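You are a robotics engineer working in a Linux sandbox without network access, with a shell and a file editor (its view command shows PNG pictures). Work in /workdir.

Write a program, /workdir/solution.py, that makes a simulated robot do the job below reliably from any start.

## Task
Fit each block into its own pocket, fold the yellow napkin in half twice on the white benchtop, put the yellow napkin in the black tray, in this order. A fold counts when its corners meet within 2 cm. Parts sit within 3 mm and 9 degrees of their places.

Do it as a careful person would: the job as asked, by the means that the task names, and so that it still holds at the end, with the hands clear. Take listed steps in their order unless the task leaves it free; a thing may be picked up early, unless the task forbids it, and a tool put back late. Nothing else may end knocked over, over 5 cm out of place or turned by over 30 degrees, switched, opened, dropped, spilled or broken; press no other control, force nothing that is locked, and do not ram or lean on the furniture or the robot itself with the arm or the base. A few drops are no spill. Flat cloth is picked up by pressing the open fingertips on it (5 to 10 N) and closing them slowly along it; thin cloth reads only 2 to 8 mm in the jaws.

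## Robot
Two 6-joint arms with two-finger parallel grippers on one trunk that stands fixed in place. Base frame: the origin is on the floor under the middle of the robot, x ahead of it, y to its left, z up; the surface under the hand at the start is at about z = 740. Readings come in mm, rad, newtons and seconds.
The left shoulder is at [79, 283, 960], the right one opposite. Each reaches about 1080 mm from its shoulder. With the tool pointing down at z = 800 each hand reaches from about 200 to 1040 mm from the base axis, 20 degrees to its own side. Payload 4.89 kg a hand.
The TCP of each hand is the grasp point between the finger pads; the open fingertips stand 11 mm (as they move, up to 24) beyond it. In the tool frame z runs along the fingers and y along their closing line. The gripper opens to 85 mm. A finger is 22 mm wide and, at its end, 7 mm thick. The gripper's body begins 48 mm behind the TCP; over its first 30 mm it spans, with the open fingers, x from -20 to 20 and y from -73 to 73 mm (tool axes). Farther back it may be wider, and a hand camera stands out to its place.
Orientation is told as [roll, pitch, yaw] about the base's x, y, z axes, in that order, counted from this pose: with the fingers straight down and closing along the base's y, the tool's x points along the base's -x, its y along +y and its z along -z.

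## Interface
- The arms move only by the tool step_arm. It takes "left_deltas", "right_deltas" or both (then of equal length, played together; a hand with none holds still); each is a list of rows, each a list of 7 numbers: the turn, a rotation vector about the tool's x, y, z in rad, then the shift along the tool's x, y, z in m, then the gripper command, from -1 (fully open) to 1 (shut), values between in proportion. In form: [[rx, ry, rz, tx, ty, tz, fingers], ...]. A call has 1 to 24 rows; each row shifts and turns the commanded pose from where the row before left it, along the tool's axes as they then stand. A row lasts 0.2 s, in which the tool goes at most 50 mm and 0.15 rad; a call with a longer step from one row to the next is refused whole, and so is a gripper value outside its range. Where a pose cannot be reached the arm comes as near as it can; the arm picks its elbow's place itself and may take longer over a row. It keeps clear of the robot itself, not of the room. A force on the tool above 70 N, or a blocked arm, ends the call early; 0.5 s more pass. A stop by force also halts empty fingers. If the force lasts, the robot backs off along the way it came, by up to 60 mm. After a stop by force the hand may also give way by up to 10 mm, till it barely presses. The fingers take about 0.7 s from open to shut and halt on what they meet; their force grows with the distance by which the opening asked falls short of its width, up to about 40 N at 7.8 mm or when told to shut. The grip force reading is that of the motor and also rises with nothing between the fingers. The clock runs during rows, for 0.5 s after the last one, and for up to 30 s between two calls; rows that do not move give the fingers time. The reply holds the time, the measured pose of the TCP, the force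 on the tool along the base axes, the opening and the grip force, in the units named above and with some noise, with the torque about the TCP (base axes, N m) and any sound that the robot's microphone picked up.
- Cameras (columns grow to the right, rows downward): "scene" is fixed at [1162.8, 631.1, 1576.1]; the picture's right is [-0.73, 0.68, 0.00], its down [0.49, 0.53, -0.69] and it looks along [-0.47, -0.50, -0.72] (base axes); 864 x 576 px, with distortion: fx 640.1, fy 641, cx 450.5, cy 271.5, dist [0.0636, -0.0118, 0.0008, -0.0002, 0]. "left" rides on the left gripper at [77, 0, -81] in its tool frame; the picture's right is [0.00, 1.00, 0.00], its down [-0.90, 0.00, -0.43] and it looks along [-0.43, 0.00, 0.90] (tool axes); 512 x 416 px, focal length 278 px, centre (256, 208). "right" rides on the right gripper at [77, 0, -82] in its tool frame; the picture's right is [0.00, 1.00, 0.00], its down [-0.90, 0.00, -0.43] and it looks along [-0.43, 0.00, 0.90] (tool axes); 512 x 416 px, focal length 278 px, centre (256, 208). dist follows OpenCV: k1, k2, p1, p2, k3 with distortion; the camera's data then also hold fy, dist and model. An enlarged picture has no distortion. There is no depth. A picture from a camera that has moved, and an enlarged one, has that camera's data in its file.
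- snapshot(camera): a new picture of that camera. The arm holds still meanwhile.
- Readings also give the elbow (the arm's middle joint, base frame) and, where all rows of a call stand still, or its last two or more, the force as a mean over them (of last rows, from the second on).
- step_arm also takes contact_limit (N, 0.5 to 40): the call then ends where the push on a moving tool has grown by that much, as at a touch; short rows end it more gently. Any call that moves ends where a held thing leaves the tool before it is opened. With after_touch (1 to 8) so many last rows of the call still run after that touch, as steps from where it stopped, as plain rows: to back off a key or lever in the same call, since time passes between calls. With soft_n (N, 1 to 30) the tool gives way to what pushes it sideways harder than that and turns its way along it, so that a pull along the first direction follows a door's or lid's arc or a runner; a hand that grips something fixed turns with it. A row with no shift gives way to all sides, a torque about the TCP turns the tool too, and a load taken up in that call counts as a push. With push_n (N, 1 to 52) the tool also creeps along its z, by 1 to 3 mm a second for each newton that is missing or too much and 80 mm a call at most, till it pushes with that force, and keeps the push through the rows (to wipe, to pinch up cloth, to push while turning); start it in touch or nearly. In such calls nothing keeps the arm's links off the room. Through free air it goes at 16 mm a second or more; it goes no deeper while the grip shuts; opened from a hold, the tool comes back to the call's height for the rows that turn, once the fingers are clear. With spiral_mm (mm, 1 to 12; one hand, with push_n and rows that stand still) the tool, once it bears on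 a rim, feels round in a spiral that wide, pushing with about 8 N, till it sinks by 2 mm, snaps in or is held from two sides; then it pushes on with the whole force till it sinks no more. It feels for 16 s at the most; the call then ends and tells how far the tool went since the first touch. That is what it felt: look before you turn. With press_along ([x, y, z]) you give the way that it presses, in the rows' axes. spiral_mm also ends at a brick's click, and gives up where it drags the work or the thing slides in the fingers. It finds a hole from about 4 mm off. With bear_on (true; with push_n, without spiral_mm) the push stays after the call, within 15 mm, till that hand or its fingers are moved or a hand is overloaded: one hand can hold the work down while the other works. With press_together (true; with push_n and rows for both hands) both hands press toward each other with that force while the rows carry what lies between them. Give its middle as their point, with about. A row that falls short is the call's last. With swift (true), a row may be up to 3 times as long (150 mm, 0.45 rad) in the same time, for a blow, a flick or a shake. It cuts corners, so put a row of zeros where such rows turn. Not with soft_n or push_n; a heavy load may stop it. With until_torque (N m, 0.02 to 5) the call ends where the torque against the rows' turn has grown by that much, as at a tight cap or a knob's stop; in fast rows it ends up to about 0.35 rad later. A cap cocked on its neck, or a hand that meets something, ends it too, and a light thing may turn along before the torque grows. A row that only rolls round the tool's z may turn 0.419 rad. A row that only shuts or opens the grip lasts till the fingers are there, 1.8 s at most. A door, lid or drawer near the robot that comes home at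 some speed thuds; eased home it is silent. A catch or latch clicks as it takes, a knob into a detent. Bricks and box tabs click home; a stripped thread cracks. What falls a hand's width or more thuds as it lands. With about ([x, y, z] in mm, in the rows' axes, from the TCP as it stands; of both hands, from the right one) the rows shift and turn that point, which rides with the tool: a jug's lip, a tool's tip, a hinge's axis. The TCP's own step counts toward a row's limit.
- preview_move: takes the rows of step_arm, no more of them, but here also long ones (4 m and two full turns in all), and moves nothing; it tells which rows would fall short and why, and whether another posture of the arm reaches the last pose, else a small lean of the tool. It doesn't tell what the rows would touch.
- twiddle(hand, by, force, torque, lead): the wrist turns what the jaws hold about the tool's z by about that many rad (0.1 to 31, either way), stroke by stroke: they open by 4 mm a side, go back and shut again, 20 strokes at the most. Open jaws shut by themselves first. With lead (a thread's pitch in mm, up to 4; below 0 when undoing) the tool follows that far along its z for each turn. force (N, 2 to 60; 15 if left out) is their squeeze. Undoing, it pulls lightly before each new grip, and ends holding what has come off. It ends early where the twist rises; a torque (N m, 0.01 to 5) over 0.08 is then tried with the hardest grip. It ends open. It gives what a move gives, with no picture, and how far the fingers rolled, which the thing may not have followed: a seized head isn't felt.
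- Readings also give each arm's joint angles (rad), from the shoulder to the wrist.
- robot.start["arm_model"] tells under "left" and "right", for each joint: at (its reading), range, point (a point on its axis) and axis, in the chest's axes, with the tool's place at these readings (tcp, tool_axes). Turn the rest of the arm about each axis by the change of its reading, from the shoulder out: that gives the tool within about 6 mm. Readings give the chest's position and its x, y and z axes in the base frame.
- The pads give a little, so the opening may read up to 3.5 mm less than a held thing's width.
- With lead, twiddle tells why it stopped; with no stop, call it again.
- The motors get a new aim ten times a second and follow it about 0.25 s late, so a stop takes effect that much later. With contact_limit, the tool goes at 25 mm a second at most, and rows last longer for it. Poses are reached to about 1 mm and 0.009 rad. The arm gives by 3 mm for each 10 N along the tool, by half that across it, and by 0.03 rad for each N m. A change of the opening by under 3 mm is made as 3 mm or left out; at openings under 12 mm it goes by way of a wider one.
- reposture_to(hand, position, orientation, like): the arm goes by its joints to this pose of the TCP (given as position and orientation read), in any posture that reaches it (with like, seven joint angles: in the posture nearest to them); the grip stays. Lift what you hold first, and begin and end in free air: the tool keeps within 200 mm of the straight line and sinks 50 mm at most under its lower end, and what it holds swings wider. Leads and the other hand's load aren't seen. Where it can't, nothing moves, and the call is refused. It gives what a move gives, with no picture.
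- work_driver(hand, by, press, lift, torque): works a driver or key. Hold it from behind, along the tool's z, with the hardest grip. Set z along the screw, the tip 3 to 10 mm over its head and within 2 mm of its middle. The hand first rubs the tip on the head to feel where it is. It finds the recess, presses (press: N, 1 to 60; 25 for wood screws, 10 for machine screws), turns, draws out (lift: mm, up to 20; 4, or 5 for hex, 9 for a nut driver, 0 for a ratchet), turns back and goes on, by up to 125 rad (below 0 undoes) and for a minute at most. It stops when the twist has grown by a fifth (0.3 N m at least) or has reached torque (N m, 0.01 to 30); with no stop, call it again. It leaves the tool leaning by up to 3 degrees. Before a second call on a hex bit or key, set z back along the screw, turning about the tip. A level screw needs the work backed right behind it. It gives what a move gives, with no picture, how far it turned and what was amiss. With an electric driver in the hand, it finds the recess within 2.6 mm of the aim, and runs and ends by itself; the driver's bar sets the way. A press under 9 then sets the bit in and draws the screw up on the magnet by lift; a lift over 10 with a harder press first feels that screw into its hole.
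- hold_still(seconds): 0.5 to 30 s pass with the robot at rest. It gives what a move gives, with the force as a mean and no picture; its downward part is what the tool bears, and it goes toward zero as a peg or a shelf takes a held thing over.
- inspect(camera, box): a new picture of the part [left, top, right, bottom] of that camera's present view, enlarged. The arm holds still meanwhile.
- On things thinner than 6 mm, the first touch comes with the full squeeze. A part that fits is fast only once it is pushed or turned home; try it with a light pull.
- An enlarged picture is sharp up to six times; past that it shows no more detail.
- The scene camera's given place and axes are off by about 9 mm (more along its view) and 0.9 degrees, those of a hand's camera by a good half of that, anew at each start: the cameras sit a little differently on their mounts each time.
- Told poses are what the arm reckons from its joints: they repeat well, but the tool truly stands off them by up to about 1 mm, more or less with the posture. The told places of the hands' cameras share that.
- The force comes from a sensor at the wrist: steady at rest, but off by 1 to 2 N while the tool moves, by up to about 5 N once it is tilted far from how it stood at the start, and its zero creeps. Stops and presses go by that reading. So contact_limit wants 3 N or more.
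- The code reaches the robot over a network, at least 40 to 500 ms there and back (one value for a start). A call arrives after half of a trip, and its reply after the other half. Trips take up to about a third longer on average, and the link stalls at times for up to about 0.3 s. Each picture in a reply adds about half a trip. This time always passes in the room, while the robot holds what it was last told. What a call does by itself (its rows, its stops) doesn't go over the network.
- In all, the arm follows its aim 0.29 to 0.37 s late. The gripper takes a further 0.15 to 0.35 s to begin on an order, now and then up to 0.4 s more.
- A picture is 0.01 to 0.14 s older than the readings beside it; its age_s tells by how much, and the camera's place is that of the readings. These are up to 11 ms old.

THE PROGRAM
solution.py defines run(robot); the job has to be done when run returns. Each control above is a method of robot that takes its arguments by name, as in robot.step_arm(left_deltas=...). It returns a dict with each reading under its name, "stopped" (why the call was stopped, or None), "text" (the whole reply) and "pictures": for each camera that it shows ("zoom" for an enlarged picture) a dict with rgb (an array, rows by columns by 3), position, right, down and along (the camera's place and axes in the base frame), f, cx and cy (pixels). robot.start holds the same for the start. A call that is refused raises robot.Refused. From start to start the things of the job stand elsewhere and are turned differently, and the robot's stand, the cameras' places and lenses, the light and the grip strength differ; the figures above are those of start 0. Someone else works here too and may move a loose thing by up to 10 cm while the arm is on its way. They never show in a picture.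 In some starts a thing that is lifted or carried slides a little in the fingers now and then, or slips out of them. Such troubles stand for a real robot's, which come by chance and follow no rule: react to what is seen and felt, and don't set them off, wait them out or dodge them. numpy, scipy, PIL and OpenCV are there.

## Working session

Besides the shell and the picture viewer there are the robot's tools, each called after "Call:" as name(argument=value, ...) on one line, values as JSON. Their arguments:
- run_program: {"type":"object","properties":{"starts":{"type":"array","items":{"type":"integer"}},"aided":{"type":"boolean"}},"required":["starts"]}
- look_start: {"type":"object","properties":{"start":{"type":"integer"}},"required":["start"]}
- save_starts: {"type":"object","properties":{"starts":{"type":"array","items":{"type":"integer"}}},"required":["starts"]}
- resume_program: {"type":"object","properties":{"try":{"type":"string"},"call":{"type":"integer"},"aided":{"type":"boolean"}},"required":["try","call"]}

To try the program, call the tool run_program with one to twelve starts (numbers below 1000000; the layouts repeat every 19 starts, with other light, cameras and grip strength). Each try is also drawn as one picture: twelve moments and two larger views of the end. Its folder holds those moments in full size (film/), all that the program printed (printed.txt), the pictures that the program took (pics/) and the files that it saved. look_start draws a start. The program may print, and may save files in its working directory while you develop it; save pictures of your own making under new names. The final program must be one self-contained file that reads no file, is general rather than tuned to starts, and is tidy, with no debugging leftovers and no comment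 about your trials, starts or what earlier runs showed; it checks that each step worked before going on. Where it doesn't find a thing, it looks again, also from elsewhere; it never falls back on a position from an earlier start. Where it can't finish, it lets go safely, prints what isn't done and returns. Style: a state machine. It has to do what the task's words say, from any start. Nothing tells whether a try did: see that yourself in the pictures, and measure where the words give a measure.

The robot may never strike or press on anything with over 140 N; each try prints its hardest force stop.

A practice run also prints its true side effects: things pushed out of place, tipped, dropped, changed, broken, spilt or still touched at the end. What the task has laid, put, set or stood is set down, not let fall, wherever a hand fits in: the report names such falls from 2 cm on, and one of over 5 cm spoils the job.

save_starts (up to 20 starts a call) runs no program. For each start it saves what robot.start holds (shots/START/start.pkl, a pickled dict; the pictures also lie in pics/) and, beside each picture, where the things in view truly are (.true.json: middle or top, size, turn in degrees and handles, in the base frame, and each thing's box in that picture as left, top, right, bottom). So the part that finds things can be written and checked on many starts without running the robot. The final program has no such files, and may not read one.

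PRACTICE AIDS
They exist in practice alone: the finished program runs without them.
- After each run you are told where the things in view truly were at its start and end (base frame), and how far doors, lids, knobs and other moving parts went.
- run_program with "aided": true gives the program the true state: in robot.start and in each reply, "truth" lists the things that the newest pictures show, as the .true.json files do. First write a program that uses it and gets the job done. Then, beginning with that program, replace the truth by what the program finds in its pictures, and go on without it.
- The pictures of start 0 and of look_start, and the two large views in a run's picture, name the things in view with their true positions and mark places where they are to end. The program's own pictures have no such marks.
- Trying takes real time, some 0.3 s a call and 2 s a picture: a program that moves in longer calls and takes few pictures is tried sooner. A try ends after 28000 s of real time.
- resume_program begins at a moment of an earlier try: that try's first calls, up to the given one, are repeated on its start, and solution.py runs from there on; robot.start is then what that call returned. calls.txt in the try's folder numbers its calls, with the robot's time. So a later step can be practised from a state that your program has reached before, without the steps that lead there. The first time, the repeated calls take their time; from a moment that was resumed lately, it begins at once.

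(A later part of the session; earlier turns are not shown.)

```bash
cd /workdir; cat src/p8_napkin.py
```

```text
# ---------------------------------------------------------------- handling the napkin

SPREAD_OPENING = 38.0
FOLD_OPENING = 50.0
BOTH_LAYERS_OPENING = 74.0
PINCH_INSET = 18.0
HEM_INSET = 36.0
PINCH_FORCE = 7.0
FOLD_FORCE = 12.0
GATHER_DEPTH = 42.0
DRAG_HEIGHT = 62.0
FINGER_HALF = 11.0
FRONT_MARGIN = 22.0
ACROSS = -np.pi / 2
AWAY, TOWARD = 1, -1
FOLD_LEANS = (0.0, 0.15, 0.3, 0.4)
ANY_LEAN = (0.0, 0.2, -0.2, 0.38, -0.38, 0.52, -0.55)

Spot = namedtuple("Spot", "index place cornered worth")
Pair = namedtuple("Pair", "merit first second whole")
Hold = namedtuple("Hold", "yaw pitch")
Station = namedtuple("Station", "middle line span height tilt", defaults=(0.0,))
Grasp = namedtuple("Grasp", "cost places line holds opening")


def tips_at(place, height, yaw, pitch, opening=0.0):
    """The pose with the fingertips' lower edge at a height over a place on the bench."""
    tip = at_height(place, BENCH_Z + height + FINGER_HALF * abs(np.sin(pitch)))
    return tool_pose(tip, yaw, pitch).backed(tip_reach(opening))


def station_at(left, right, height=0.0):
    return Station((left + right)[:2] / 2, heading(right - left), float(length((right - left)[:2])), height)


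def lift_to(here, start):
    """Stations that lift cloth straight up and take it to the one from which it is laid down."""
    height, turning = min(start.height, 215), wrap(start.line - here.line)
    return [Station(here.middle + (start.middle - here.middle) * t, here.line + turning * t, here.span,
                    height + (start.height - height) * min(1, 2 * t)) for t in (0, 0.25, 0.5, 0.75, 1)]


def tip_of(arm):
    return arm.pose.backed(-tip_reach(arm.opening)).p


def pinch_spots(cloth, front):
    """Places just inside the outline that are worth a pinch: the ends of hems and other points that stick out."""
    outline, count = cloth.outline, len(cloth.outline)
    inner = cloth.plan.places[cloth.depth >= PINCH_INSET]
    marks = [(int(length(outline - hem.points[end]).argmin()), cornered, 1.0)
             for hem in cloth.hems for end, cornered in zip((0, -1), hem.cornered)]
    bend = cloth.bends(10)
    peaks = np.flatnonzero((bend > 0.55) & (bend == ndimage.maximum_filter1d(bend, 15, mode="wrap")))
    marks += [(int(k), False, 0.5) for k in peaks]
    marks += [(k, False, -0.5) for k in range(0, count, 6)]
    spots = []
    for index, cornered, worth in sorted(marks, key=lambda mark: (-mark[1], -mark[2])):
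        if all(min((index - s.index) % count, (s.index - index) % count) > 8 for s in spots):
            spots.append(Spot(index, inner[length(inner - outline[index]).argmin()], cornered, worth))
    return [spot for spot in spots if spot.place[0] > front + 16]


def spreading_pairs(cloth, front, rumpled, random, doubt):
    """Pairs of places to take the napkin by, with their merits: best are those far apart along one hem,
    and away from the rumpled places at which it was last held. The cloth lies to the left of the line from the first place to the second."""
    count = len(cloth.outline)
    on_hem = np.zeros(count, bool)
    for hem in cloth.hems:
        on_hem[length(cloth.outline[:, None] - hem.points).argmin(0)] = True
    spots, pairs = pinch_spots(cloth, front), []
    luck = {spot.index: doubt * random.standard_normal() - 60 * any(length(spot.place - place) < 60 for place in rumpled)
            for spot in spots}
    for a in spots:
        for b in spots:
            arc = np.arange(a.index, a.index + (b.index - a.index) % count) % count
            chord = length(cloth.outline[a.index] - cloth.outline[b.index])
            if length(a.place - b.place) > 95 and len(arc) * OUTLINE_STEP < 1.35 * NAPKIN_SIDE:
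                straight = chord / (len(arc) * OUTLINE_STEP)
                merit = min(chord, NAPKIN_SIDE) * (0.3 + 0.7 * on_hem[arc].mean()) * straight ** 1.5
                merit += 25 * (a.worth + b.worth) + 35 * (a.cornered + b.cornered) - 3 * max(0, chord - NAPKIN_SIDE - 5)
                whole = chord > 0.85 * NAPKIN_SIDE and straight > 0.9 and on_hem[arc].mean() > 0.5
                pairs.append(Pair(merit + luck[a.index] + luck[b.index], a.place, b.place, whole))
    return pairs


class NapkinHands:
    """The hands at work on the napkin. A station tells where they are: the middle between their
    fingertips, the heading of the line from the left one to the right one, their distance and height,
    and their tilt about that line."""

    def __init__(self, rig, scene):
        self.rig, self.scene = rig, scene
        self.holds = {}
        self.let_go_at = {}

    # Planning

    def lane(self):
        """The middle of the clearest square of bench at its front edge, and the room round a napkin there."""
        x = self.scene.front + FRONT_MARGIN + NAPKIN_SIDE / 2
        places = np.array([(x, y) for y in np.arange(-300, 120, 2.0)])
        room = (np.abs(places[:, None] - self.scene.obstacles()[:, :2]) - NAPKIN_SIDE / 2).max(2).min(1)
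        best = (np.minimum(room, 30) - 0.04 * np.abs(places[:, 1])).argmax()
        return places[best], room[best]

    def poses(self, station, holds=None, leaning=True):
        poses = {}
        along = towards(station.line)
        for arm, hold in (holds or self.holds).items():
            place = station.middle - arm.side * along * station.span / 2
            pose = tips_at(place, station.height, station.line + hold.yaw, hold.pitch)
            tip = pose.backed(-tip_reach(0)).p
            pose = Frame(tip, spin(station.tilt * at_height(along, 0))) @ pose.shifted(-tip)
            poses[arm] = arm.leaning_out(pose, tip) if leaning else pose
        return poses

    def hold_options(self, arm, place, line, stations, opening, swings, leans):
        """The holds that a hand can take at a place and keep through some stations, with their costs and
        poses. A swing turns the closing line from square to the hands' line; a lean tips the hand outward."""
        obstacles = self.scene.obstacles()
        options = []
        for swing, flip, lean in product(swings, (0, 1), leans):
            hold = Hold(((arm is self.rig.right) + flip) * np.pi + swing, lean if flip else -lean)
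            pose = tips_at(place, 0, line + hold.yaw, hold.pitch, opening)
            if not arm.reaches(pose, pose.raised(70)) or hand_room(pose.raised(5), opening, obstacles, True) < 4:
                continue
            later = [self.poses(station, {arm: hold})[arm] for station in stations]
            wound = [arm.angles(p)[0] - arm.angles(pose)[0] - wrap(s.line - line) for p, s in zip(later, stations)]
            if arm.reaches(*later) and np.abs(wound).max() < 1.5 and hand_room(later[-1].raised(5), 25, obstacles) > 2:
                strain = length(rotvec_of(later[-1].R.T @ self.poses(stations[-1], {arm: hold}, False)[arm].R))
                cost = abs(lean - leans[0]) + 0.6 * abs(swing) + 0.1 * flip + 3 * strain
                options.append((cost, hold, [pose] + later))
        return options

    def plan_grasp(self, places, stations, opening, swings, leans):
        """The easiest way for the two hands to pinch two places and go through some stations, or None."""
        left, right = self.rig.arms
        line = heading(places[right] - places[left])
        if abs(wrap(line - ACROSS)) > 2.0:
            return None
        if stations[0].height > 100:
            stations = lift_to(station_at(places[left], places[right]), stations[0])[:3] + stations
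        options = [self.hold_options(arm, places[arm], line, stations, opening, swings, leans) for arm in (left, right)]
        pairs = sorted(((a[0] + b[0] + 0.2 * (a[1].pitch != b[1].pitch), a, b) for a, b in product(*options)),
                       key=lambda pair: pair[0])
        for cost, a, b in pairs[:400]:
            if all(self.rig.arm_gap({left: p, right: q}) > 14 for p, q in zip(a[2], b[2])):
                return Grasp(cost, places, line, {left: a[1], right: b[1]}, opening)
        return None

    def trail(self, end, drop, way, run_up=105):
        """Stations that lay hanging cloth down behind the hands. Going away from the robot they draw it
        up over the bench's front edge, so that its lower hem cannot tuck under; coming toward the robot
        they have a run-up for that."""
        front, x = self.scene.front, end.middle[0]
        if way == AWAY:
            path = [(front - 45, drop + 45, 0), (front - 45, drop - 45, 0),
                    (front + 0.2 * drop, 0.85 * (drop - 45), 0.3), (front + 0.6 * drop, 0.4 * drop, 0.7)]
        else:
            path = [(x + drop + run_up - 50, drop + 45, 0), (x + drop + run_up - 50, drop + 10, 0), (x + drop - 60, drop - 60, 0)]
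        path += [(x - way * 45, 40, 1), (x - way * 12, end.height + 10, 1)] if end.height < 30 else []
        path += [(x, end.height, 1)]
        return [end._replace(middle=np.array([x, end.middle[1]]), height=height, tilt=end.tilt * share) for x, height, share in path]

    # Taking hold and letting go

    def together(self):
        """The holding hands, in groups that can press in one call."""
        return [[arm for arm, hold in self.holds.items() if hold.pitch == pitch]
                for pitch in {hold.pitch for hold in self.holds.values()}]

    def touch_down(self, poses):
        """Lower the fingertips on to the cloth."""
        for _ in range(3):
            touched = self.rig.move({arm: [pose.raised(-8)] for arm, pose in poses.items()}, step=5, contact_limit=4)
            height = max(arm.pose.p[2] - pose.p[2] for arm, pose in poses.items())
            if height < 12 or max(arm.force[2] for arm in poses) > 3:
                break
        if not touched or height > 18:
            raise Trouble(f"the fingertips came to rest {height:.0f} mm over the bench")

    def approach(self, grasp):
        """Bring the hands over the places of a grasp; gives their poses on the bench."""
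        rig = self.rig
        poses = {arm: tips_at(grasp.places[arm], 0, grasp.line + hold.yaw, hold.pitch, grasp.opening)
                 for arm, hold in grasp.holds.items()}
        for arm in poses:
            arm.order = grasp.opening
        if len(poses) == 2:
            rig.travel_both({arm: pose.raised(70) for arm, pose in poses.items()})
        else:
            rig.travel(*next((arm, pose.raised(70)) for arm, pose in poses.items()))
        rig.go({arm: [pose.raised(35)] for arm, pose in poses.items()}, step=20, rest=2)
        self.holds = dict(grasp.holds)
        return poses

    def press(self, poses, force):
        """Press the fingertips on the cloth, and roll each hand till its two fingers bear alike. Gives the options that keep the press."""
        free = {arm: arm.torque[0] for arm in poses}
        self.touch_down(poses)
        options = dict(push_n=force, press_along=straight_down(next(iter(poses.values()))))
        self.rig.play({arm: [arm.still()] * 3 for arm in poses}, **options)
        rolls = dict.fromkeys(poses, 0.0)
        for _ in range(8):
            rows = {}
            for arm in poses:
                bias = (arm.torque[0] - free[arm]) / (force * (arm.opening + 7) / 2000)
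                rolls[arm] = 0.008 * bias + (rolls[arm] if bias * np.sign(rolls[arm]) > 0.8 else 0) if abs(bias) > 0.35 else 0
                tip = Frame(tip_of(arm), spin(rolls[arm] * arm.pose.R[:, 0]))
                rows[arm] = [arm.row(arm.pose, tip @ arm.pose.shifted(-tip.p)), arm.still(), arm.still()]
            if not any(rolls.values()):
                break
            self.rig.play(rows, **options)
        return options

    def close_along(self, arms, pressing):
        """Shut the fingers slowly while they press, going on where a finger's sticking and slipping ends the call."""
        for _ in range(4):
            rows = {arm: [] for arm in arms}
            for order, arm in product((*np.arange(max(arm.opening for arm in arms) - 1, 12.4, -6.25), 0), arms):
                arm.order = min(order, arm.opening)
                rows[arm].append(arm.still())
            if not self.rig.play(rows, **pressing):
                break

    def pinch(self, grasp, force, first=None):
        """Press the open fingertips on the cloth and close them slowly along it, with one hand first if it is named."""
        poses = self.approach(grasp)
        for arms in [[first], [self.rig.other(first)]] if first else self.together():
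            self.close_along(arms, self.press({arm: poses[arm] for arm in arms}, force))
        self.check_held()

    def check_held(self, least=-1.0):
        for arm in self.holds:
            if not least < arm.opening < 14:
                raise Trouble(f"the {arm.name} jaws read {arm.opening:.1f} mm, which is not a good pinch of cloth")

    def lay_hem(self, station, way):
        """Come down while backing off, which lays the hem beyond the pinch outward, and let go."""
        low = station._replace(middle=station.middle - (way * 28, 0), height=5)
        self.carry([low._replace(height=10), low], step=8)
        self.rig.set_fingers({arm: 24 for arm in self.holds})
        self.withdraw(28 * UP)

    def slip_off(self, outward, depth):
        """Open the fingers a little and draw them off the fold."""
        self.rig.set_fingers({arm: 22 for arm in self.holds})
        self.withdraw(depth * at_height(outward, 0) + 6 * UP)

    def withdraw(self, shift):
        paths = {arm: [arm.pose.shifted(shift), arm.pose.shifted(shift).raised(100 - shift[2])] for arm in self.holds}
        self.let_go_at = {arm: tip_of(arm)[:2] for arm in self.holds}
        self.holds = {}
        if self.rig.move(paths, step=(10, 35)):
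            self.rig.go(paths, step=(10, 35))

    # Carrying

    def station(self):
        a, b = (tip_of(arm) for arm in self.rig.arms)
        return station_at(a, b, (a[2] + b[2]) / 2 - BENCH_Z)

    def paths(self, stations):
        poses = [self.poses(station) for station in stations]
        return {arm: [pose[arm] for pose in poses] for arm in self.holds}

    def carry(self, stations, step=20):
        self.rig.go(self.paths(stations), step)
        self.check_held()

    def hang(self, here, start):
        stations = lift_to(here, start)
        self.carry([here._replace(height=20), stations[0]], step=(10, 20))
        self.carry(stations[1:], step=25)

    def draw_taut(self, station, most):
        """Move the hands apart, to some distance at the most, till the cloth between them pulls; gives their distance."""
        def pull():
            return (self.rig.left.force - self.rig.right.force)[:2] @ towards(station.line) / 2

        slack = pull()
        for _ in range(3):
            stopped = self.rig.move(self.paths([station._replace(span=most)]), 5, contact_limit=3.5)
            self.check_held()
            if not stopped or pull() - slack > 1.0:
                break
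        return self.station().span

    # The steps

    def plan_spread(self, pairs):
        """The best grasp for spreading, its stations, the way in which they trail the cloth, and the most
        cloth that can be between the hands. A whole hem should trail on the side on which the napkin lay, or else it ends up curled over."""
        left, right = self.rig.arms
        lane, _ = self.lane()
        choices = []
        for pair, way, kept in product(pairs, (AWAY, TOWARD), (True, False)):
            ends = np.array([pair.first, pair.second])
            inset = HEM_INSET if pair.whole and kept else PINCH_INSET
            along = unit(pair.second - pair.first)
            ends += (inset - PINCH_INSET) * left_of(along) + 5 * np.array([along, -along])
            places = dict(zip((right, left) if (way == AWAY) == kept else (left, right), ends))
            merit = pair.merit + 20 * (way == AWAY) + kept * (60 if pair.whole else 10)
            choices += [(merit - cost, places, inset, way, run_up, pair.whole) for cost, run_up in ((0, 105), (25, 40))[:1 + (way == TOWARD)]]
        for _, places, inset, way, run_up, whole in sorted(choices, key=lambda choice: -choice[0])[:300]:
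            end = Station(lane + (way * (NAPKIN_SIDE / 2 - inset - 9) - 9, 0), ACROSS, NAPKIN_SIDE - 2 * PINCH_INSET, inset + 10)
            stations = self.trail(end, NAPKIN_SIDE - inset, way, run_up)
            narrow = max(length(places[left] - places[right]), 170)
            checked = [stations[0]._replace(span=narrow), stations[0], end._replace(span=narrow), end._replace(height=5)]
            grasp = self.plan_grasp(places, checked, SPREAD_OPENING, (0, 0.4, -0.4, 0.8, -0.8), ANY_LEAN)
            if grasp:
                return grasp, stations, way, NAPKIN_SIDE + (-32 if whole else 10)
        return None

    def spread(self, grasp, stations, way, most):
        """Take the napkin by two places, draw it taut between them, and trail it on to the bench."""
        self.pinch(grasp, PINCH_FORCE)
        here = self.station()
        over_bench = stations[0]._replace(middle=np.maximum(stations[0].middle, (self.scene.front + 90, -np.inf)))
        self.hang(here._replace(span=here.span - 10), over_bench)
        span = min(self.draw_taut(over_bench, most) - 8, stations[0].span + 4)
        stations = [station._replace(span=span) for station in stations]
        self.carry(stations)
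        self.lay_hem(stations[-1], way)

    def plan_tug(self, anchor, place, by):
        """A grasp with which one hand holds the cloth down while the other draws a place away from it,
        and that other hand; or None."""
        way, plans = unit(place - anchor), []
        for puller, reach in product(self.rig.arms, (1.0, 0.6)):
            places = {puller: place, self.rig.other(puller): place + max(reach * length(place - anchor), 150) * -way}
            left, right = (places[arm] + (arm is puller) * by * way for arm in self.rig.arms)
            grasp = self.plan_grasp(places, [station_at(left, right, 99), station_at(left, right)], 0.0, (0, 0.8, -0.8, 1.57, -1.57), ANY_LEAN)
            if grasp:
                plans.append((grasp.cost + abs(grasp.holds[puller].pitch) + 3 * (1 - reach), grasp, puller))
        return min(plans, key=lambda plan: plan[0])[1:] if plans else None

    def tug(self, grasp, puller, by):
        """Smooth the cloth between the two hands' shut fingers."""
        rig, holder = self.rig, self.rig.other(puller)
        way = at_height(unit(grasp.places[puller] - grasp.places[holder]), 0)
        poses = self.approach(grasp)
        self.touch_down(poses)
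        rig.play({holder: [holder.still()] * 3}, push_n=14, bear_on=True, press_along=straight_down(holder.pose))
        count = int(by / 6) + 2
        rows = [puller.still()] * 3 + [puller.row(puller.pose, puller.pose.shifted(way * by / count))] * count
        rig.play({puller: rows + [puller.still()]}, push_n=9, press_along=straight_down(puller.pose))
        self.withdraw(25 * UP)

    def plan_fold(self, first, second, opening):
        """A grasp at the two ends of a fold, for the left and the right hand, or None."""
        stations = self.fold_stations(length(first - second), opening)
        return self.plan_grasp(dict(zip(self.rig.arms, (first, second))), [stations[0], stations[-1]], opening, (0,), FOLD_LEANS)

    def fold_stations(self, span, opening):
        drop = (NAPKIN_SIDE - opening) / 2 + 5
        x = self.scene.front + FRONT_MARGIN + 12 + drop + 40 * (span < NAPKIN_SIDE / 2)
        return self.trail(Station(np.array([x, self.lane()[0][1]]), ACROSS, span, 12, -0.45), drop, AWAY)

    def fold(self, grasp, first=None):
        """Lift the napkin by the line of the fold so that its halves hang together, and trail it down."""
        self.pinch(grasp, FOLD_FORCE, first)
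        here = self.station()
        start = self.fold_stations(here.span, grasp.opening)[0]
        self.hang(here, start)
        span = here.span if first else self.draw_taut(start, NAPKIN_SIDE - 22) - 4
        self.carry(self.fold_stations(span, grasp.opening), step=15)
        self.slip_off((AWAY, 0), grasp.opening / 2)

    def gather(self, arm, hold, edge, inward, thickness):
        """Take all layers at a folded edge: one finger holds them down, and the other one pushes the edge up to it."""
        deep, rig = GATHER_DEPTH, self.rig
        inner = at_height(edge + deep * inward, BENCH_Z + thickness)
        axis = np.cross(at_height(inward, 0), UP)

        def pose_at(opening):
            pose = tips_at(inner[:2] - inward * opening / 2, thickness, heading(left_of(inward)) + hold.yaw, hold.pitch, deep + 6)
            return Frame(inner, spin(np.arctan(thickness / (max(opening, 13) + 7)) * axis)) @ pose.shifted(-inner)

        orders = (*np.linspace(deep + 6, 13, 7), 0)
        arm.order, first = orders[0], pose_at(orders[0])
        rig.travel(arm, first.raised(35))
        self.holds = {arm: hold}
        self.touch_down({arm: first})
        rows = [arm.still()]
        for before, arm.order in zip(orders, orders[1:]):
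            rows += [arm.row(pose_at(before), pose_at(max(arm.order, 8))), arm.still()]
        rig.play({arm: rows}, push_n=10, press_along=straight_down(first))
        self.check_held(least=3.2)

    def stow(self, edge, inward):
        """Take the folded napkin by the middle of a folded edge, and draw it low over a wall of the tray into it."""
        tray, arm = self.scene.tray, self.rig.right
        way = min(map(towards, tray.yaw + np.arange(4) * np.pi / 2), key=lambda way: way @ inward)
        line, rim, last = heading(left_of(inward)), -TRAY_HALF, TRAY_HALF - 22 - GATHER_DEPTH
        path = [(rim - 10, DRAG_HEIGHT, 0.6), (rim + 40, DRAG_HEIGHT, 0.6), (last - 40, 36, 0.5), (last, TRAY_FLOOR + 12, 0.3)]
        stations = [Station(tray.p[:2] + way * run, heading(way) + ACROSS, 0, height, -tilt) for run, height, tilt in path]
        options = self.hold_options(arm, edge + 20 * inward, line, [stations[0], stations[-1]], FOLD_OPENING, (0,), ANY_LEAN[:3])
        if not options:
            raise Trouble("the folded napkin cannot be taken to the tray from where it lies")
        self.gather(arm, min(options, key=lambda option: option[0])[1], edge, inward, 2.0)
        tip = tip_of(arm)[:2]
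        rise = [Station(tip - 6 * inward, line, 0, 14, -0.1), Station(tip - 38 * inward, line, 0, DRAG_HEIGHT - 4, -0.55)]
        self.carry(rise + stations, step=10)
        self.rig.set_fingers({arm: 26})
        self.withdraw(8 * at_height(way, 0) + 25 * UP)

    def shift_tray(self, by):
        """Draw the tray sideways with the shut fingers against the inside of its wall."""
        rig, arm, tray = self.rig, self.rig.right, self.scene.tray
        side = np.sign(by)
        start = tips_at(tray.p[:2] + (0, side * (TRAY_HALF - 32)), TRAY_FLOOR + 8, 0, 0)
        arm.order = 0
        rig.travel(arm, start.raised(45))
        if rig.move({arm: [start]}, step=5, contact_limit=5):
            rig.go({arm: [arm.pose.raised(60)]})
            raise Trouble("the fingers met something over the tray")
        end = start.shifted((0, by + side * 19, 0))
        rig.go({arm: [end, end.shifted((0, -side * 10, 0)), end.shifted((0, -side * 10, 110))]}, step=(5, 10, 35))
        self.scene.tray = tray.shifted((0, by, 0))

    def lone_trail(self, arm):
        """Stations along a diagonal of the lane for cloth that hangs from one hand."""
        middle, half = self.lane()[0], np.array([130.0, arm.side * 130.0])
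        return [Station(middle + share * half, ACROSS, 0, height) for share, height in ((1, 470), (1, 430), (-0.6, 70), (-0.9, 40))]

    def lay_from_one_hand(self, arm):
        """Let the napkin hang from one hand, and trail it on to the bench."""
        stations, tip = self.lone_trail(arm), tip_of(arm)
        self.carry([Station(tip[:2], ACROSS, 0, max(260, tip[2] - BENCH_Z))] + stations, step=25)
        self.lay_hem(stations[-1], TOWARD)

    def shake_out(self, places):
        """Lift the napkin by the first of some places that a hand can pinch, so that it falls open."""
        for place, arm in product(places, self.rig.arms[::-1]):
            stations = self.lone_trail(arm)[::3]
            options = self.hold_options(arm, place, ACROSS, stations, SPREAD_OPENING, (0, 0.8, -0.8, 1.57), ANY_LEAN[:5])
            if options:
                cost, hold, _ = min(options, key=lambda option: option[0])
                self.rig.park(self.rig.other(arm))
                self.pinch(Grasp(cost, {arm: place}, ACROSS, {arm: hold}, SPREAD_OPENING), PINCH_FORCE)
                self.lay_from_one_hand(arm)
                return
        raise Trouble("no place of the napkin can be pinched")

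    def put_down(self):
        """Set down whatever cloth the hands still hold, and lift them."""
        rig = self.rig
        holding = [arm for arm in self.holds if 0.2 < arm.opening < 14]
        if holding and tip_of(holding[0])[2] > BENCH_Z + 60:
            arm, other = holding[0], rig.other(holding[0])
            if other in self.holds:
                rig.set_fingers({other: SPREAD_OPENING})
                rig.go({other: [other.pose.raised(40).shifted((0, other.side * 80, 0))]})
                rig.park(other)
            self.holds = {arm: Hold(tool_angles(arm.pose)[0] - ACROSS, self.holds[arm].pitch)}
            self.lay_from_one_hand(arm)
        elif self.holds:
            rig.set_fingers({arm: SPREAD_OPENING for arm in self.holds})
            self.withdraw(20 * UP)
```

```bash
cd /workdir; cat src/p9_job.py; cat src/p5_napkin_sight.py
```

```text
# ---------------------------------------------------------------- the job

class State(Enum):
    SURVEY = auto()
    FIND_BLOCKS = auto()
    CHOOSE_BLOCK = auto()
    TAKE_BLOCK = auto()
    FIT_BLOCK = auto()
    STAGE_BLOCK = auto()
    LOOK_AT_NAPKIN = auto()
    MAKE_ROOM = auto()
    SHAKE_OUT = auto()
    SPREAD = auto()
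    SMOOTH = auto()
    FOLD_ONCE = auto()
    CHECK_HALF = auto()
    FOLD_TWICE = auto()
    CHECK_QUARTER = auto()
    STOW = auto()
    CHECK_TRAY = auto()
    DONE = auto()


VISITS_ALLOWED = {State.SURVEY: 3, State.FIND_BLOCKS: 16, State.CHOOSE_BLOCK: 45, State.TAKE_BLOCK: 45,
                  State.FIT_BLOCK: 25, State.STAGE_BLOCK: 12, State.LOOK_AT_NAPKIN: 60, State.MAKE_ROOM: 3,
                  State.SHAKE_OUT: 3, State.SPREAD: 12, State.SMOOTH: 40, State.FOLD_ONCE: 3, State.CHECK_HALF: 20, State.FOLD_TWICE: 3,
                  State.CHECK_QUARTER: 20, State.STOW: 4, State.CHECK_TRAY: 8}
BLOCK_STATES = (State.FIND_BLOCKS, State.CHOOSE_BLOCK, State.TAKE_BLOCK, State.FIT_BLOCK, State.STAGE_BLOCK)
AFTER_TROUBLE = {State.SURVEY: State.SURVEY, State.CHECK_HALF: State.CHECK_HALF, State.FOLD_TWICE: State.CHECK_HALF,
                 State.CHECK_QUARTER: State.CHECK_QUARTER, State.STOW: State.CHECK_QUARTER,
                 State.CHECK_TRAY: State.CHECK_TRAY, **dict.fromkeys(BLOCK_STATES, State.FIND_BLOCKS)}


class Job:
    """The state machine. Each state's method gives the next state, or raises Trouble."""

    def __init__(self, robot):
        self.rig = Rig(robot)
        self.scene = Scene(self.rig)
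        self.block_hand = BlockHand(self.rig, self.scene)
        self.napkin_hands = NapkinHands(self.rig, self.scene)
        self.random = np.random.default_rng(0)
        self.napkin_hint = self.sheet = self.pale_on_top = self.closed_corner = self.pleat = None
        self.tray_shift = 0.0
        self.poor_spreads = self.tugs = 0
        self.stowed = False
        self.visits = dict.fromkeys(State, 0)

    def run(self, state=State.SURVEY):
        while state is not State.DONE:
            self.visits[state] += 1
            if self.visits[state] > VISITS_ALLOWED[state]:
                break
            try:
                state = getattr(self, state.name.lower())()
            except Trouble as trouble:
                print(f"{state.name}: {trouble}")
                self.free_hands()
                state = AFTER_TROUBLE.get(state, State.LOOK_AT_NAPKIN)
        self.free_hands()
        self.report(state)

    def report(self, state):
        undone = [f"the {shape.name} block is not in its pocket" for shape in SHAPES if shape not in self.scene.seated]
        if not self.stowed:
            undone.append("the napkin is not in the tray, folded twice")
        print(f"Gave up at {state.name}: {'; '.join(undone)}." if undone else "Done.")

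    def free_hands(self):
        """Set down whatever is held, and lift the hands clear."""
        hand = self.block_hand
        try:
            if hand.hold is not None and hand.arm.opening > 8:
                hand.set_aside()
            hand.hold = None
            self.napkin_hands.put_down()
        except Trouble as trouble:
            print(f"letting go: {trouble}")

    def survey(self):
        scene = self.scene
        self.rig.park(self.rig.right)
        scene.find_board()
        scene.calibrate()
        scene.find_front()
        scene.find_napkin()
        if scene.tray is None:
            scene.find_tray()
        return State.FIND_BLOCKS

    def find_blocks(self):
        scene = self.scene
        self.rig.left.order = FULL_OPENING
        scene.loose = {}
        scene.check_pockets()
        if len(scene.seated) == len(SHAPES):
            return State.DONE if self.stowed else State.LOOK_AT_NAPKIN
        scene.find_blocks()
        return State.CHOOSE_BLOCK

    def choose_block(self):
        if not self.scene.loose:
            return State.FIND_BLOCKS
        self.block_hand.plan()
        return State.TAKE_BLOCK

    def take_block(self):
        hand = self.block_hand
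        if hand.take():
            return State.FIT_BLOCK if hand.for_pocket else State.STAGE_BLOCK
        self.scene.refind(hand.shape)
        return State.CHOOSE_BLOCK if hand.shape in self.scene.loose else State.FIND_BLOCKS

    def fit_block(self):
        hand = self.block_hand
        if not hand.fit():
            raise Trouble(f"the {hand.shape.name} block will not go into its pocket")
        return State.CHOOSE_BLOCK if hand.check_seated() else State.FIND_BLOCKS

    def stage_block(self):
        self.block_hand.set_down(self.block_hand.grip.goal)
        return State.CHOOSE_BLOCK

    def see_napkin(self):
        self.rig.left.order = FULL_OPENING
        self.rig.park(self.rig.right)
        hint, self.napkin_hint = self.napkin_hint, None
        self.sheet = Sheet(self.scene.find_napkin(hint))
        return self.sheet

    def look_at_napkin(self):
        sheet = self.see_napkin()
        if self.napkin_hands.lane()[1] < 8 and not self.tray_shift:
            return State.MAKE_ROOM
        if self.tugs and sheet.cloth.area > 0.72 * NAPKIN_SIDE ** 2 or any(sheet.open_from(side) for side in range(4)):
            return State.SMOOTH
        self.poor_spreads = self.poor_spreads + 1 if sheet.cloth.area < 0.6 * NAPKIN_SIDE ** 2 else 0
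        return State.SHAKE_OUT if self.poor_spreads > 4 else State.SPREAD

    def make_room(self):
        self.tray_shift = -min(42.0, 2 * (16 - self.napkin_hands.lane()[1]))
        self.napkin_hands.shift_tray(self.tray_shift)
        return State.LOOK_AT_NAPKIN

    def shake_out(self):
        cloth, hands = self.scene.napkin, self.napkin_hands
        spots = sorted(pinch_spots(cloth, self.scene.front), key=lambda spot: -spot.cornered - spot.worth - self.random.random())
        inner = [spot.place + 10 * unit(cloth.middle - spot.place) for spot in spots]
        if self.closed_corner is not None:
            inner.sort(key=lambda place: -length(place - self.closed_corner))
        self.napkin_hint, self.poor_spreads, self.closed_corner = hands.lane()[0], 0, None
        hands.shake_out(inner + [cloth.middle])
        return State.LOOK_AT_NAPKIN

    def spread(self):
        scene, hands = self.scene, self.napkin_hands
        doubt = min(4 + 2 * self.visits[State.SPREAD], 25)
        plan = hands.plan_spread(spreading_pairs(scene.napkin, scene.front, hands.let_go_at.values(), self.random, doubt))
        if plan is None:
            return State.SHAKE_OUT
        self.napkin_hint, self.tugs = hands.lane()[0], 0
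        hands.spread(*plan)
        self.pleat = np.mean(list(hands.let_go_at.values()), 0)
        return State.LOOK_AT_NAPKIN

    def smooth(self):
        """Draw out the pleat that the spreading has left, and then square the weave."""
        hands, pleat = self.napkin_hands, self.sheet.cloth.middle if self.pleat is None else self.pleat
        edge, diagonal = (max(slacks, key=lambda slack: slack.amount) for slacks in self.sheet.slacks())
        if edge.amount < 8 + self.tugs and diagonal.amount < 4 + self.tugs / 2:
            return State.FOLD_ONCE
        slack = edge if edge.amount >= 8 + self.tugs else diagonal
        anchor, place = sorted(slack.ends, key=lambda end: -length(end - pleat))
        plan = self.tugs < 7 and hands.plan_tug(anchor, place, slack.amount + 6)
        if not plan:
            return State.SPREAD
        self.tugs += 1
        hands.tug(*plan, slack.amount + 6)
        return State.LOOK_AT_NAPKIN

    def fold_once(self):
        sheet, hands, plans = self.sheet, self.napkin_hands, []
        for side, on_top in product(range(4), (True, False)):
            weave = sheet.open_from(side)
            if weave:
                ends = sheet.fold_ends(weave, NAPKIN_SIDE / 2, 17)
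                grasp = hands.plan_fold(*(ends[::-1] if on_top else ends), FOLD_OPENING)
                if grasp:
                    cost = grasp.cost + 0.2 * abs(wrap(grasp.line - ACROSS)) + 0.05 * weave.lacks[:, int(not on_top)].max()
                    plans.append((cost, grasp, weave.pale_first == on_top))
        if not plans:
            return State.SPREAD
        _, grasp, self.pale_on_top = min(plans, key=lambda plan: plan[0])
        self.napkin_hint = hands.lane()[0] - (NAPKIN_SIDE / 4, 0)
        hands.fold(grasp)
        return State.CHECK_HALF

    def check_half(self):
        sheet = self.see_napkin()
        side = sheet.side_facing((-1, 0))
        if not sheet.measures(NAPKIN_SIDE - 3, NAPKIN_SIDE / 2, 16, side):
            return State.SPREAD
        return State.FOLD_TWICE

    def fold_twice(self):
        sheet, hands = self.sheet, self.napkin_hands
        side = sheet.side_facing((-1, 0))
        weave = sheet.weave(side, 4, least=-14)
        sticking_out = np.minimum(weave.lacks[0], 0)
        hems, crease = sheet.fold_ends(weave, (NAPKIN_SIDE + sticking_out[0] - sticking_out[1]) / 2, 17)
        grasp = hands.plan_fold(hems, crease, BOTH_LAYERS_OPENING)
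        if grasp is None:
            return State.SPREAD
        self.napkin_hint = hands.lane()[0] - (NAPKIN_SIDE / 8, 0)
        hands.fold(grasp, first=self.rig.right)
        self.closed_corner = hands.let_go_at[self.rig.right]
        return State.CHECK_QUARTER

    def check_quarter(self):
        sheet = self.see_napkin()
        return State.STOW if sheet.measures(NAPKIN_SIDE / 2 + 5, NAPKIN_SIDE / 2 + 5, 25) else State.SHAKE_OUT

    def stow(self):
        sheet, hands = self.sheet, self.napkin_hands
        if self.tray_shift:
            hands.shift_tray(-self.tray_shift)
            self.tray_shift = 0.0
            return State.CHECK_QUARTER
        outward = sheet.outward(sheet.side_facing((0, -1)))
        self.rig.park(self.rig.left)
        hands.stow(sheet.cloth.rim(sheet.corners.mean(0), outward), -outward)
        self.napkin_hint = self.scene.tray.p[:2]
        return State.CHECK_TRAY

    def check_tray(self):
        cloth = self.see_napkin().cloth
        beyond = outside_by(TRAY_OUTLINE, self.scene.tray.local(at_height(cloth.outline, BENCH_Z))[:, :2]).max()
        self.stowed = beyond < 20 and cloth.area < 0.32 * NAPKIN_SIDE ** 2
        return State.FIND_BLOCKS if self.stowed else State.SHAKE_OUT


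def run(robot):
    Job(robot).run()
# ---------------------------------------------------------------- seeing the tray and the bench

TRAY_HALF = 120.0
TRAY_HEIGHT = 30.0
TRAY_FLOOR = 4.0
TRAY_OUTLINE = quad(TRAY_HALF, TRAY_HALF, TRAY_HALF)
TRAY_POINTS = np.vstack([at_height(np.linspace(a, b, 48), z) for z in (8, 19, TRAY_HEIGHT)
                         for a, b in zip(TRAY_OUTLINE, np.roll(TRAY_OUTLINE, -1, 0))])
TRAY = namedtuple("Solid", "corners")(np.vstack([at_height(TRAY_OUTLINE, TRAY_HEIGHT), at_height(grown(TRAY_OUTLINE, -4), 0)]))


def spot_tray(picture, colours):
    """The frame at the middle of the tray's underside, from a dark square in a lighter surround; None if
    there is none in view."""
    dark = colours.bright < 0.42 * np.percentile(colours.bright, 95)
    layer = WORKSPACE.draw(picture, np.where(dark, 1, -1), BENCH_Z + 0.7 * TRAY_HEIGHT)
    offsets = Plan((-216, -216), (217, 217), WORKSPACE.cell).places
    best = (1.4, None)
    for yaw in np.radians(np.arange(-45, 45, 3)):
        out = np.abs(offsets @ turn(yaw)[:2, :2]).max(-1) - TRAY_HALF
        inner, outer = (out <= 0) & (out > -60), (out > 0) & (out < 28)
        score = cv2.filter2D(layer, -1, inner / inner.sum() - outer / outer.sum(), borderType=cv2.BORDER_CONSTANT)
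        if score.max() > best[0]:
            best = (score.max(), Frame(at_height(WORKSPACE.places.reshape(-1, 2)[score.argmax()], BENCH_Z), turn(yaw)))
    return best[1]


def track_tray(picture, colours, last, hidden=None):
    """The tray's exact frame, from where it last stood or else from a search of the picture."""
    for guess in (last, spot_tray(picture, colours)):
        if guess is not None:
            fit = fit_block(picture, TRAY, guess, on_level(8, 0.05), (12, 8, 5, 3), hidden)
            if fit.support > 0.5 and fit.error < 1.5:
                return fit.frame
    return None


def bench_front(picture, colours):
    """The x at which the white benchtop begins; None if its front edge is not in view."""
    bright = WORKSPACE.draw(picture, colours.bright / np.percentile(colours.bright, 95))
    pale = (WORKSPACE.draw(picture, colours.bench()) > 0.5) & (bright > 0.45)
    first = pale.argmax(0)
    before = bright[np.maximum(first - 5, 0), np.arange(len(first))]
    rows = first[(first > 5) & (before > 0) & (before < 0.3)]
    votes = np.convolve(np.bincount(rows, minlength=8), np.ones(7), "same")
    if votes.max() < 75:
        return None
    return float(WORKSPACE.low[0] + WORKSPACE.cell * (np.median(rows[np.abs(rows - votes.argmax()) <= 4]) - 0.5))


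# ---------------------------------------------------------------- seeing the napkin

NAPKIN_SIDE = 340.0
NAPKIN_HUE = 46.0
PLAID_PITCH = 34.0
PLAID_STRIPE = 10.0
OUTLINE_STEP = 2.5
FLAT_SIDE = 335.0

Hem = namedtuple("Hem", "points span cornered")
Slack = namedtuple("Slack", "amount ends")


def yellowness(colours):
    """Saturation in the napkin's hue; shading leaves it alone."""
    off = np.abs((colours.hue - NAPKIN_HUE + 180) % 360 - 180)
    lit = np.clip(colours.bright / np.percentile(colours.bright, 95) * (1 + 2 * colours.saturation) * 8 - 2.4, 0, 1)
    return np.float32(colours.saturation * lit * np.clip((17 + 0.9 / (colours.saturation + 0.01) - off) / 5, 0, 1))


def signed_area(polygon):
    return float((left_of(polygon) * np.roll(polygon, -1, 0)).sum() / 2)


def resampled(loop, step):
    loop = np.vstack([loop, loop[:1]])
    run = np.r_[0, np.cumsum(length(np.diff(loop, axis=0)))]
    return np.column_stack([np.interp(np.arange(0, run[-1], step), run, c) for c in loop.T])


def stretches(flags):
    """The index ranges in which a closed chain of flags is set."""
    shift = int(np.argmin(flags))
    labels, count = ndimage.label(np.roll(flags, -shift))
    return [np.flatnonzero(labels == k + 1) + shift for k in range(count)]


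def see_cloth(picture, colours, plan, excluded):
    """The napkin in a picture, or None."""
    yellow = plan.draw(picture, yellowness(colours) * ~excluded, BENCH_Z + 2)
    near = cv2.dilate(yellow, disc(4 / plan.cell))
    mask = morph(yellow > np.maximum(0.05, 0.3 * near), cv2.MORPH_CLOSE, 10 / plan.cell)
    for part in blobs(morph(mask, cv2.MORPH_OPEN, 2 / plan.cell), 6000 / plan.cell ** 2):
        if np.percentile(yellow[part], 85) > 0.3:
            return Cloth(plan, yellow, ndimage.binary_fill_holes(part), plan.draw(picture, np.ones(excluded.shape), BENCH_Z + 2) > 0.5)
    return None


class Cloth:
    """The napkin as a picture shows it from above: its outline (anticlockwise), area and free hems."""

    def __init__(self, plan, yellow, mask, seen):
        self.plan, self.yellow, self.mask = plan, yellow, mask
        contour = max(cv2.findContours(np.uint8(mask), cv2.RETR_EXTERNAL, cv2.CHAIN_APPROX_NONE)[0], key=len)
        loop = ndimage.gaussian_filter1d(plan.place(contour[:, 0]), 1.5, axis=0, mode="wrap")
        self.outline = resampled(loop if signed_area(loop) > 0 else loop[::-1], OUTLINE_STEP)
        self.area = signed_area(self.outline)
        self.middle = (self.outline.min(0) + self.outline.max(0)) / 2
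        self.whole = bool(plan.read(plan.room(seen), self.outline).min() > 4 + plan.cell)
        self.depth = plan.room(mask)
        self.hems = self.find_hems()

    def bends(self, reach):
        """The angle by which the outline turns at each point, over so many points either way."""
        before = self.outline - np.roll(self.outline, reach, 0)
        after = np.roll(self.outline, -reach, 0) - self.outline
        return np.arctan2((left_of(before) * after).sum(1), (before * after).sum(1))

    def hem_scores(self):
        """How well the plaid inside each point of the outline matches that of a hem, for the hems that
        end in a yellow band and for those that end in a pale one."""
        reach = int(0.5 * PLAID_PITCH / OUTLINE_STEP)
        chain = np.stack([np.roll(self.outline, -k, 0) for k in range(-reach, reach + 1)], 1)
        tangent = unit(chain[:, -1] - chain[:, 0])
        depths = np.arange(4.0, 46.0, 1.5)
        along = np.linspace(-0.5, 0.5, 12, endpoint=False) * PLAID_PITCH
        grid = (chain.mean(1)[:, None, None] + depths[:, None, None] * left_of(tangent)[:, None, None]
                + along[:, None] * tangent[:, None, None])
        profile = self.plan.read(self.yellow, grid).mean(2)
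        inside = self.plan.read(self.mask, grid).mean((1, 2)) > 0.93
        swing = profile.std(1) / np.maximum(profile.mean(1), 0.05)
        profile = unit(profile - profile.mean(1, keepdims=True))
        scores = []
        for stripe_at in (PLAID_PITCH - PLAID_STRIPE / 2, PLAID_STRIPE / 2):
            each = []
            for shift in (-2.5, 0, 2.5):
                off = np.abs((depths - stripe_at - shift + PLAID_PITCH / 2) % PLAID_PITCH - PLAID_PITCH / 2)
                template = np.clip((off - PLAID_STRIPE / 2) / 5, -0.5, 0.5)
                each.append(profile @ unit(template - template.mean()))
            scores.append(np.max(each, 0) * inside * np.clip(swing / 0.22, 0, 1))
        return scores

    def find_hems(self):
        hems = []
        count = len(self.outline)
        for score in self.hem_scores():
            good = (ndimage.median_filter(score, 5, mode="wrap") > 0.75) & (np.abs(self.bends(7)) < 0.6)
            for run in stretches(good):
                if len(run) * OUTLINE_STEP >= 25:
                    (first, starts), (last, ends) = self.hem_end(run[::-1]), self.hem_end(run)
                    points = self.outline[np.arange(first, last + 1) % count]
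                    hems.append(Hem(points, OUTLINE_STEP * (len(points) - 1), (starts, ends)))
        return sorted(hems, key=lambda hem: -hem.span)

    def hem_end(self, run):
        """Follows a hem on for as long as it keeps straight; tells where it ends, and whether in a corner."""
        count, way = len(self.outline), int(np.sign(run[-1] - run[0]))
        last = self.outline[run[-min(len(run), 16):] % count]
        tangent = unit(last[-1] - last[0])
        inward = way * left_of(tangent)
        end = run[-1]
        while abs(end - run[-1]) < 14 and abs((self.outline[(end + way) % count] - last.mean(0)) @ inward) < 3.5:
            end += way
        onward = unit(self.outline[(end + 14 * way) % count] - self.outline[(end + 2 * way) % count])
        return end, bool(onward @ inward > 0.93)

    def rectangle(self):
        """The corners (anticlockwise) of the four-sided figure that runs along most of the outline."""
        corners = cv2.boxPoints(cv2.minAreaRect(np.float32(self.outline))).astype(float)
        corners = corners if signed_area(corners) > 0 else corners[::-1]
        for tolerance in (25, 10, 5):
            lines = []
            for a, b in zip(corners, np.roll(corners, -1, 0)):
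                along, off = (self.outline - a) @ unit(b - a), (self.outline - a) @ left_of(unit(b - a))
                near = (np.abs(off) < tolerance) & (along > 10) & (along < length(b - a) - 10)
                if near.sum() < 10:
                    return corners
                vx, vy, x, y = cv2.fitLine(np.float32(self.outline[near]), cv2.DIST_HUBER, 0, 0.01, 0.01).ravel()
                lines.append(np.cross((x, y, 1), (x + vx, y + vy, 1)))
            meets = np.cross(np.roll(lines, 1, 0), lines)
            corners = meets[:, :2] / meets[:, 2:]
        return corners

    def misfit(self, corners):
        """How far the outline strays from a figure at the worst, and how far it keeps from its corners."""
        return max(np.abs(outside_by(corners, self.outline)).max(), length(self.outline[:, None] - corners).min(0).max() / 1.4)

    def rim(self, point, way):
        """Where a ray from a point on the cloth leaves it."""
        ray = point + np.arange(0, 1.5 * NAPKIN_SIDE, 0.5)[:, None] * way
        return ray[(self.plan.read(self.mask, ray) > 0.5).argmin()]

    def thread(self, point, way):
        """Places on a line from rim to rim, and the length of cloth up to each, counted from the middle of a pale stripe."""
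        start = self.rim(point, -way)
        run = np.arange(0, max(length(self.rim(point, way) - start), 2.0))
        places = start + run[:, None] * way
        band = np.linspace(-0.5, 0.5, 12, endpoint=False)[:, None] * PLAID_PITCH * left_of(way)
        profile = self.plan.read(self.yellow, places[:, None] + band).mean(1)
        wave = (ndimage.uniform_filter1d(profile, int(PLAID_PITCH)) - profile) * np.exp(-2j * np.pi * run / PLAID_PITCH)
        phase = np.unwrap(np.angle(ndimage.gaussian_filter1d(wave, 16, mode="constant")))
        trusted = np.clip(run, min(45, run[-1] / 2), max(run[-1] - 45, run[-1] / 2))
        return places, run + PLAID_PITCH * np.interp(trusted, run, phase) / (2 * np.pi)


class Weave:
    """Parallel lines across the napkin's top layer, with the length of cloth from the hem at their
    start to each of their places, as the plaid tells it. Of two opposite hems one is pale. `lacks` is
    the cloth that is missing at each line's start and end; below zero, a lower layer sticks out."""

    def __init__(self, cloth, points, way, pale_first, least):
        self.places, counts = zip(*(cloth.thread(point, way) for point in points))
        readings = []
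        for pale in (True, False) if pale_first is None else (pale_first,):
            lengths = [count + (0.5 if pale else -0.5) * PLAID_STRIPE for count in counts]
            lengths = [own - PLAID_PITCH * np.floor((own[0] - least) / PLAID_PITCH) for own in lengths]
            lacks = np.array([(own[0], NAPKIN_SIDE - own[-1]) for own in lengths])
            readings.append((np.abs(lacks[:, 0] - 1).sum(), pale, lengths, lacks))
        _, self.pale_first, self.lengths, self.lacks = min(readings, key=lambda reading: reading[0])

    def place(self, line, cloth_length):
        return self.places[line][np.abs(self.lengths[line] - cloth_length).argmin()]


class Sheet:
    """The napkin as a four-sided figure; side k runs anticlockwise from corner k."""

    def __init__(self, cloth):
        self.cloth = cloth
        self.corners = cloth.rectangle()
        self.sides = np.roll(self.corners, -1, 0) - self.corners
        self.misfit = cloth.misfit(self.corners)

    def way(self, side):
        return unit(self.sides[side % 4] - self.sides[(side + 2) % 4])

    def outward(self, side):
        return -left_of(self.way(side))

    def side_facing(self, direction):
        return max(range(4), key=lambda side: self.outward(side) @ direction)

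    def measures(self, along, across, tolerance, side=0):
        """Whether the figure is a rectangle of this size."""
        sides = np.roll(self.sides, -side, 0)
        square = np.abs((unit(sides) * np.roll(unit(sides), 1, 0)).sum(1)).max() < 0.12
        return square and (np.abs(length(sides).reshape(2, 2) - (along, across)) < tolerance).all()

    def weave(self, side, lines, pale_first=None, least=-8):
        """Lines that run along a side, from near it to near the opposite one."""
        first, last = (self.corners[k % 4] + self.sides[k % 4] / 2 for k in (side, side + 2))
        inset = 24 * unit(last - first)
        return Weave(self.cloth, np.linspace(first + inset, last - inset, lines), self.way(side), pale_first, least)

    def open_from(self, side):
        """The weave along a side if the napkin lies smooth from the hem at that side's start to beyond
        its middle, and no more than a pleat's worth is missing at the far end; else None."""
        if not self.measures(NAPKIN_SIDE - 40, NAPKIN_SIDE - 6, (50, 22), side):
            return None
        along, across = self.weave(side, 5), self.weave(side - 1, 7).lacks[:5]
        smooth = np.abs(along.lacks[:, 0]).max() < 12 and np.abs(np.median(along.lacks[:, 0])) < 6
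        return along if smooth and np.abs(across).max() < 12 and along.lacks[:, 1].max() < 95 else None

    def slacks(self):
        """By how much each edge, and then each diagonal, is shorter than on a flat, square napkin, with places at its ends."""
        edges, diagonals = [], []
        for corner, side in zip(self.corners, self.sides):
            way = unit(side)
            a, b = (self.cloth.rim(corner + side / 2 + 20 * left_of(way), end * way) for end in (-1, 1))
            edges.append(Slack(FLAT_SIDE - length(b - a), (a + 14 * way, b - 14 * way)))
        lines = self.corners[2:] - self.corners[:2]
        for corner, line, other in zip(self.corners, lines, lines[::-1]):
            inset = 35 * unit(line)
            diagonals.append(Slack((length(other) - length(line)) / np.sqrt(2), (corner + inset, corner + line - inset)))
        return edges, diagonals

    def fold_ends(self, weave, cloth_length, inset):
        """Places just inside the two ends of the line across a weave that has so much cloth before it."""
        ends = [weave.place(line, cloth_length) for line in (0, -1)]
        out = unit(ends[0] - ends[1])
        return [self.cloth.rim(end, way) - inset * way for end, way in zip(ends, (out, -out))]
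```

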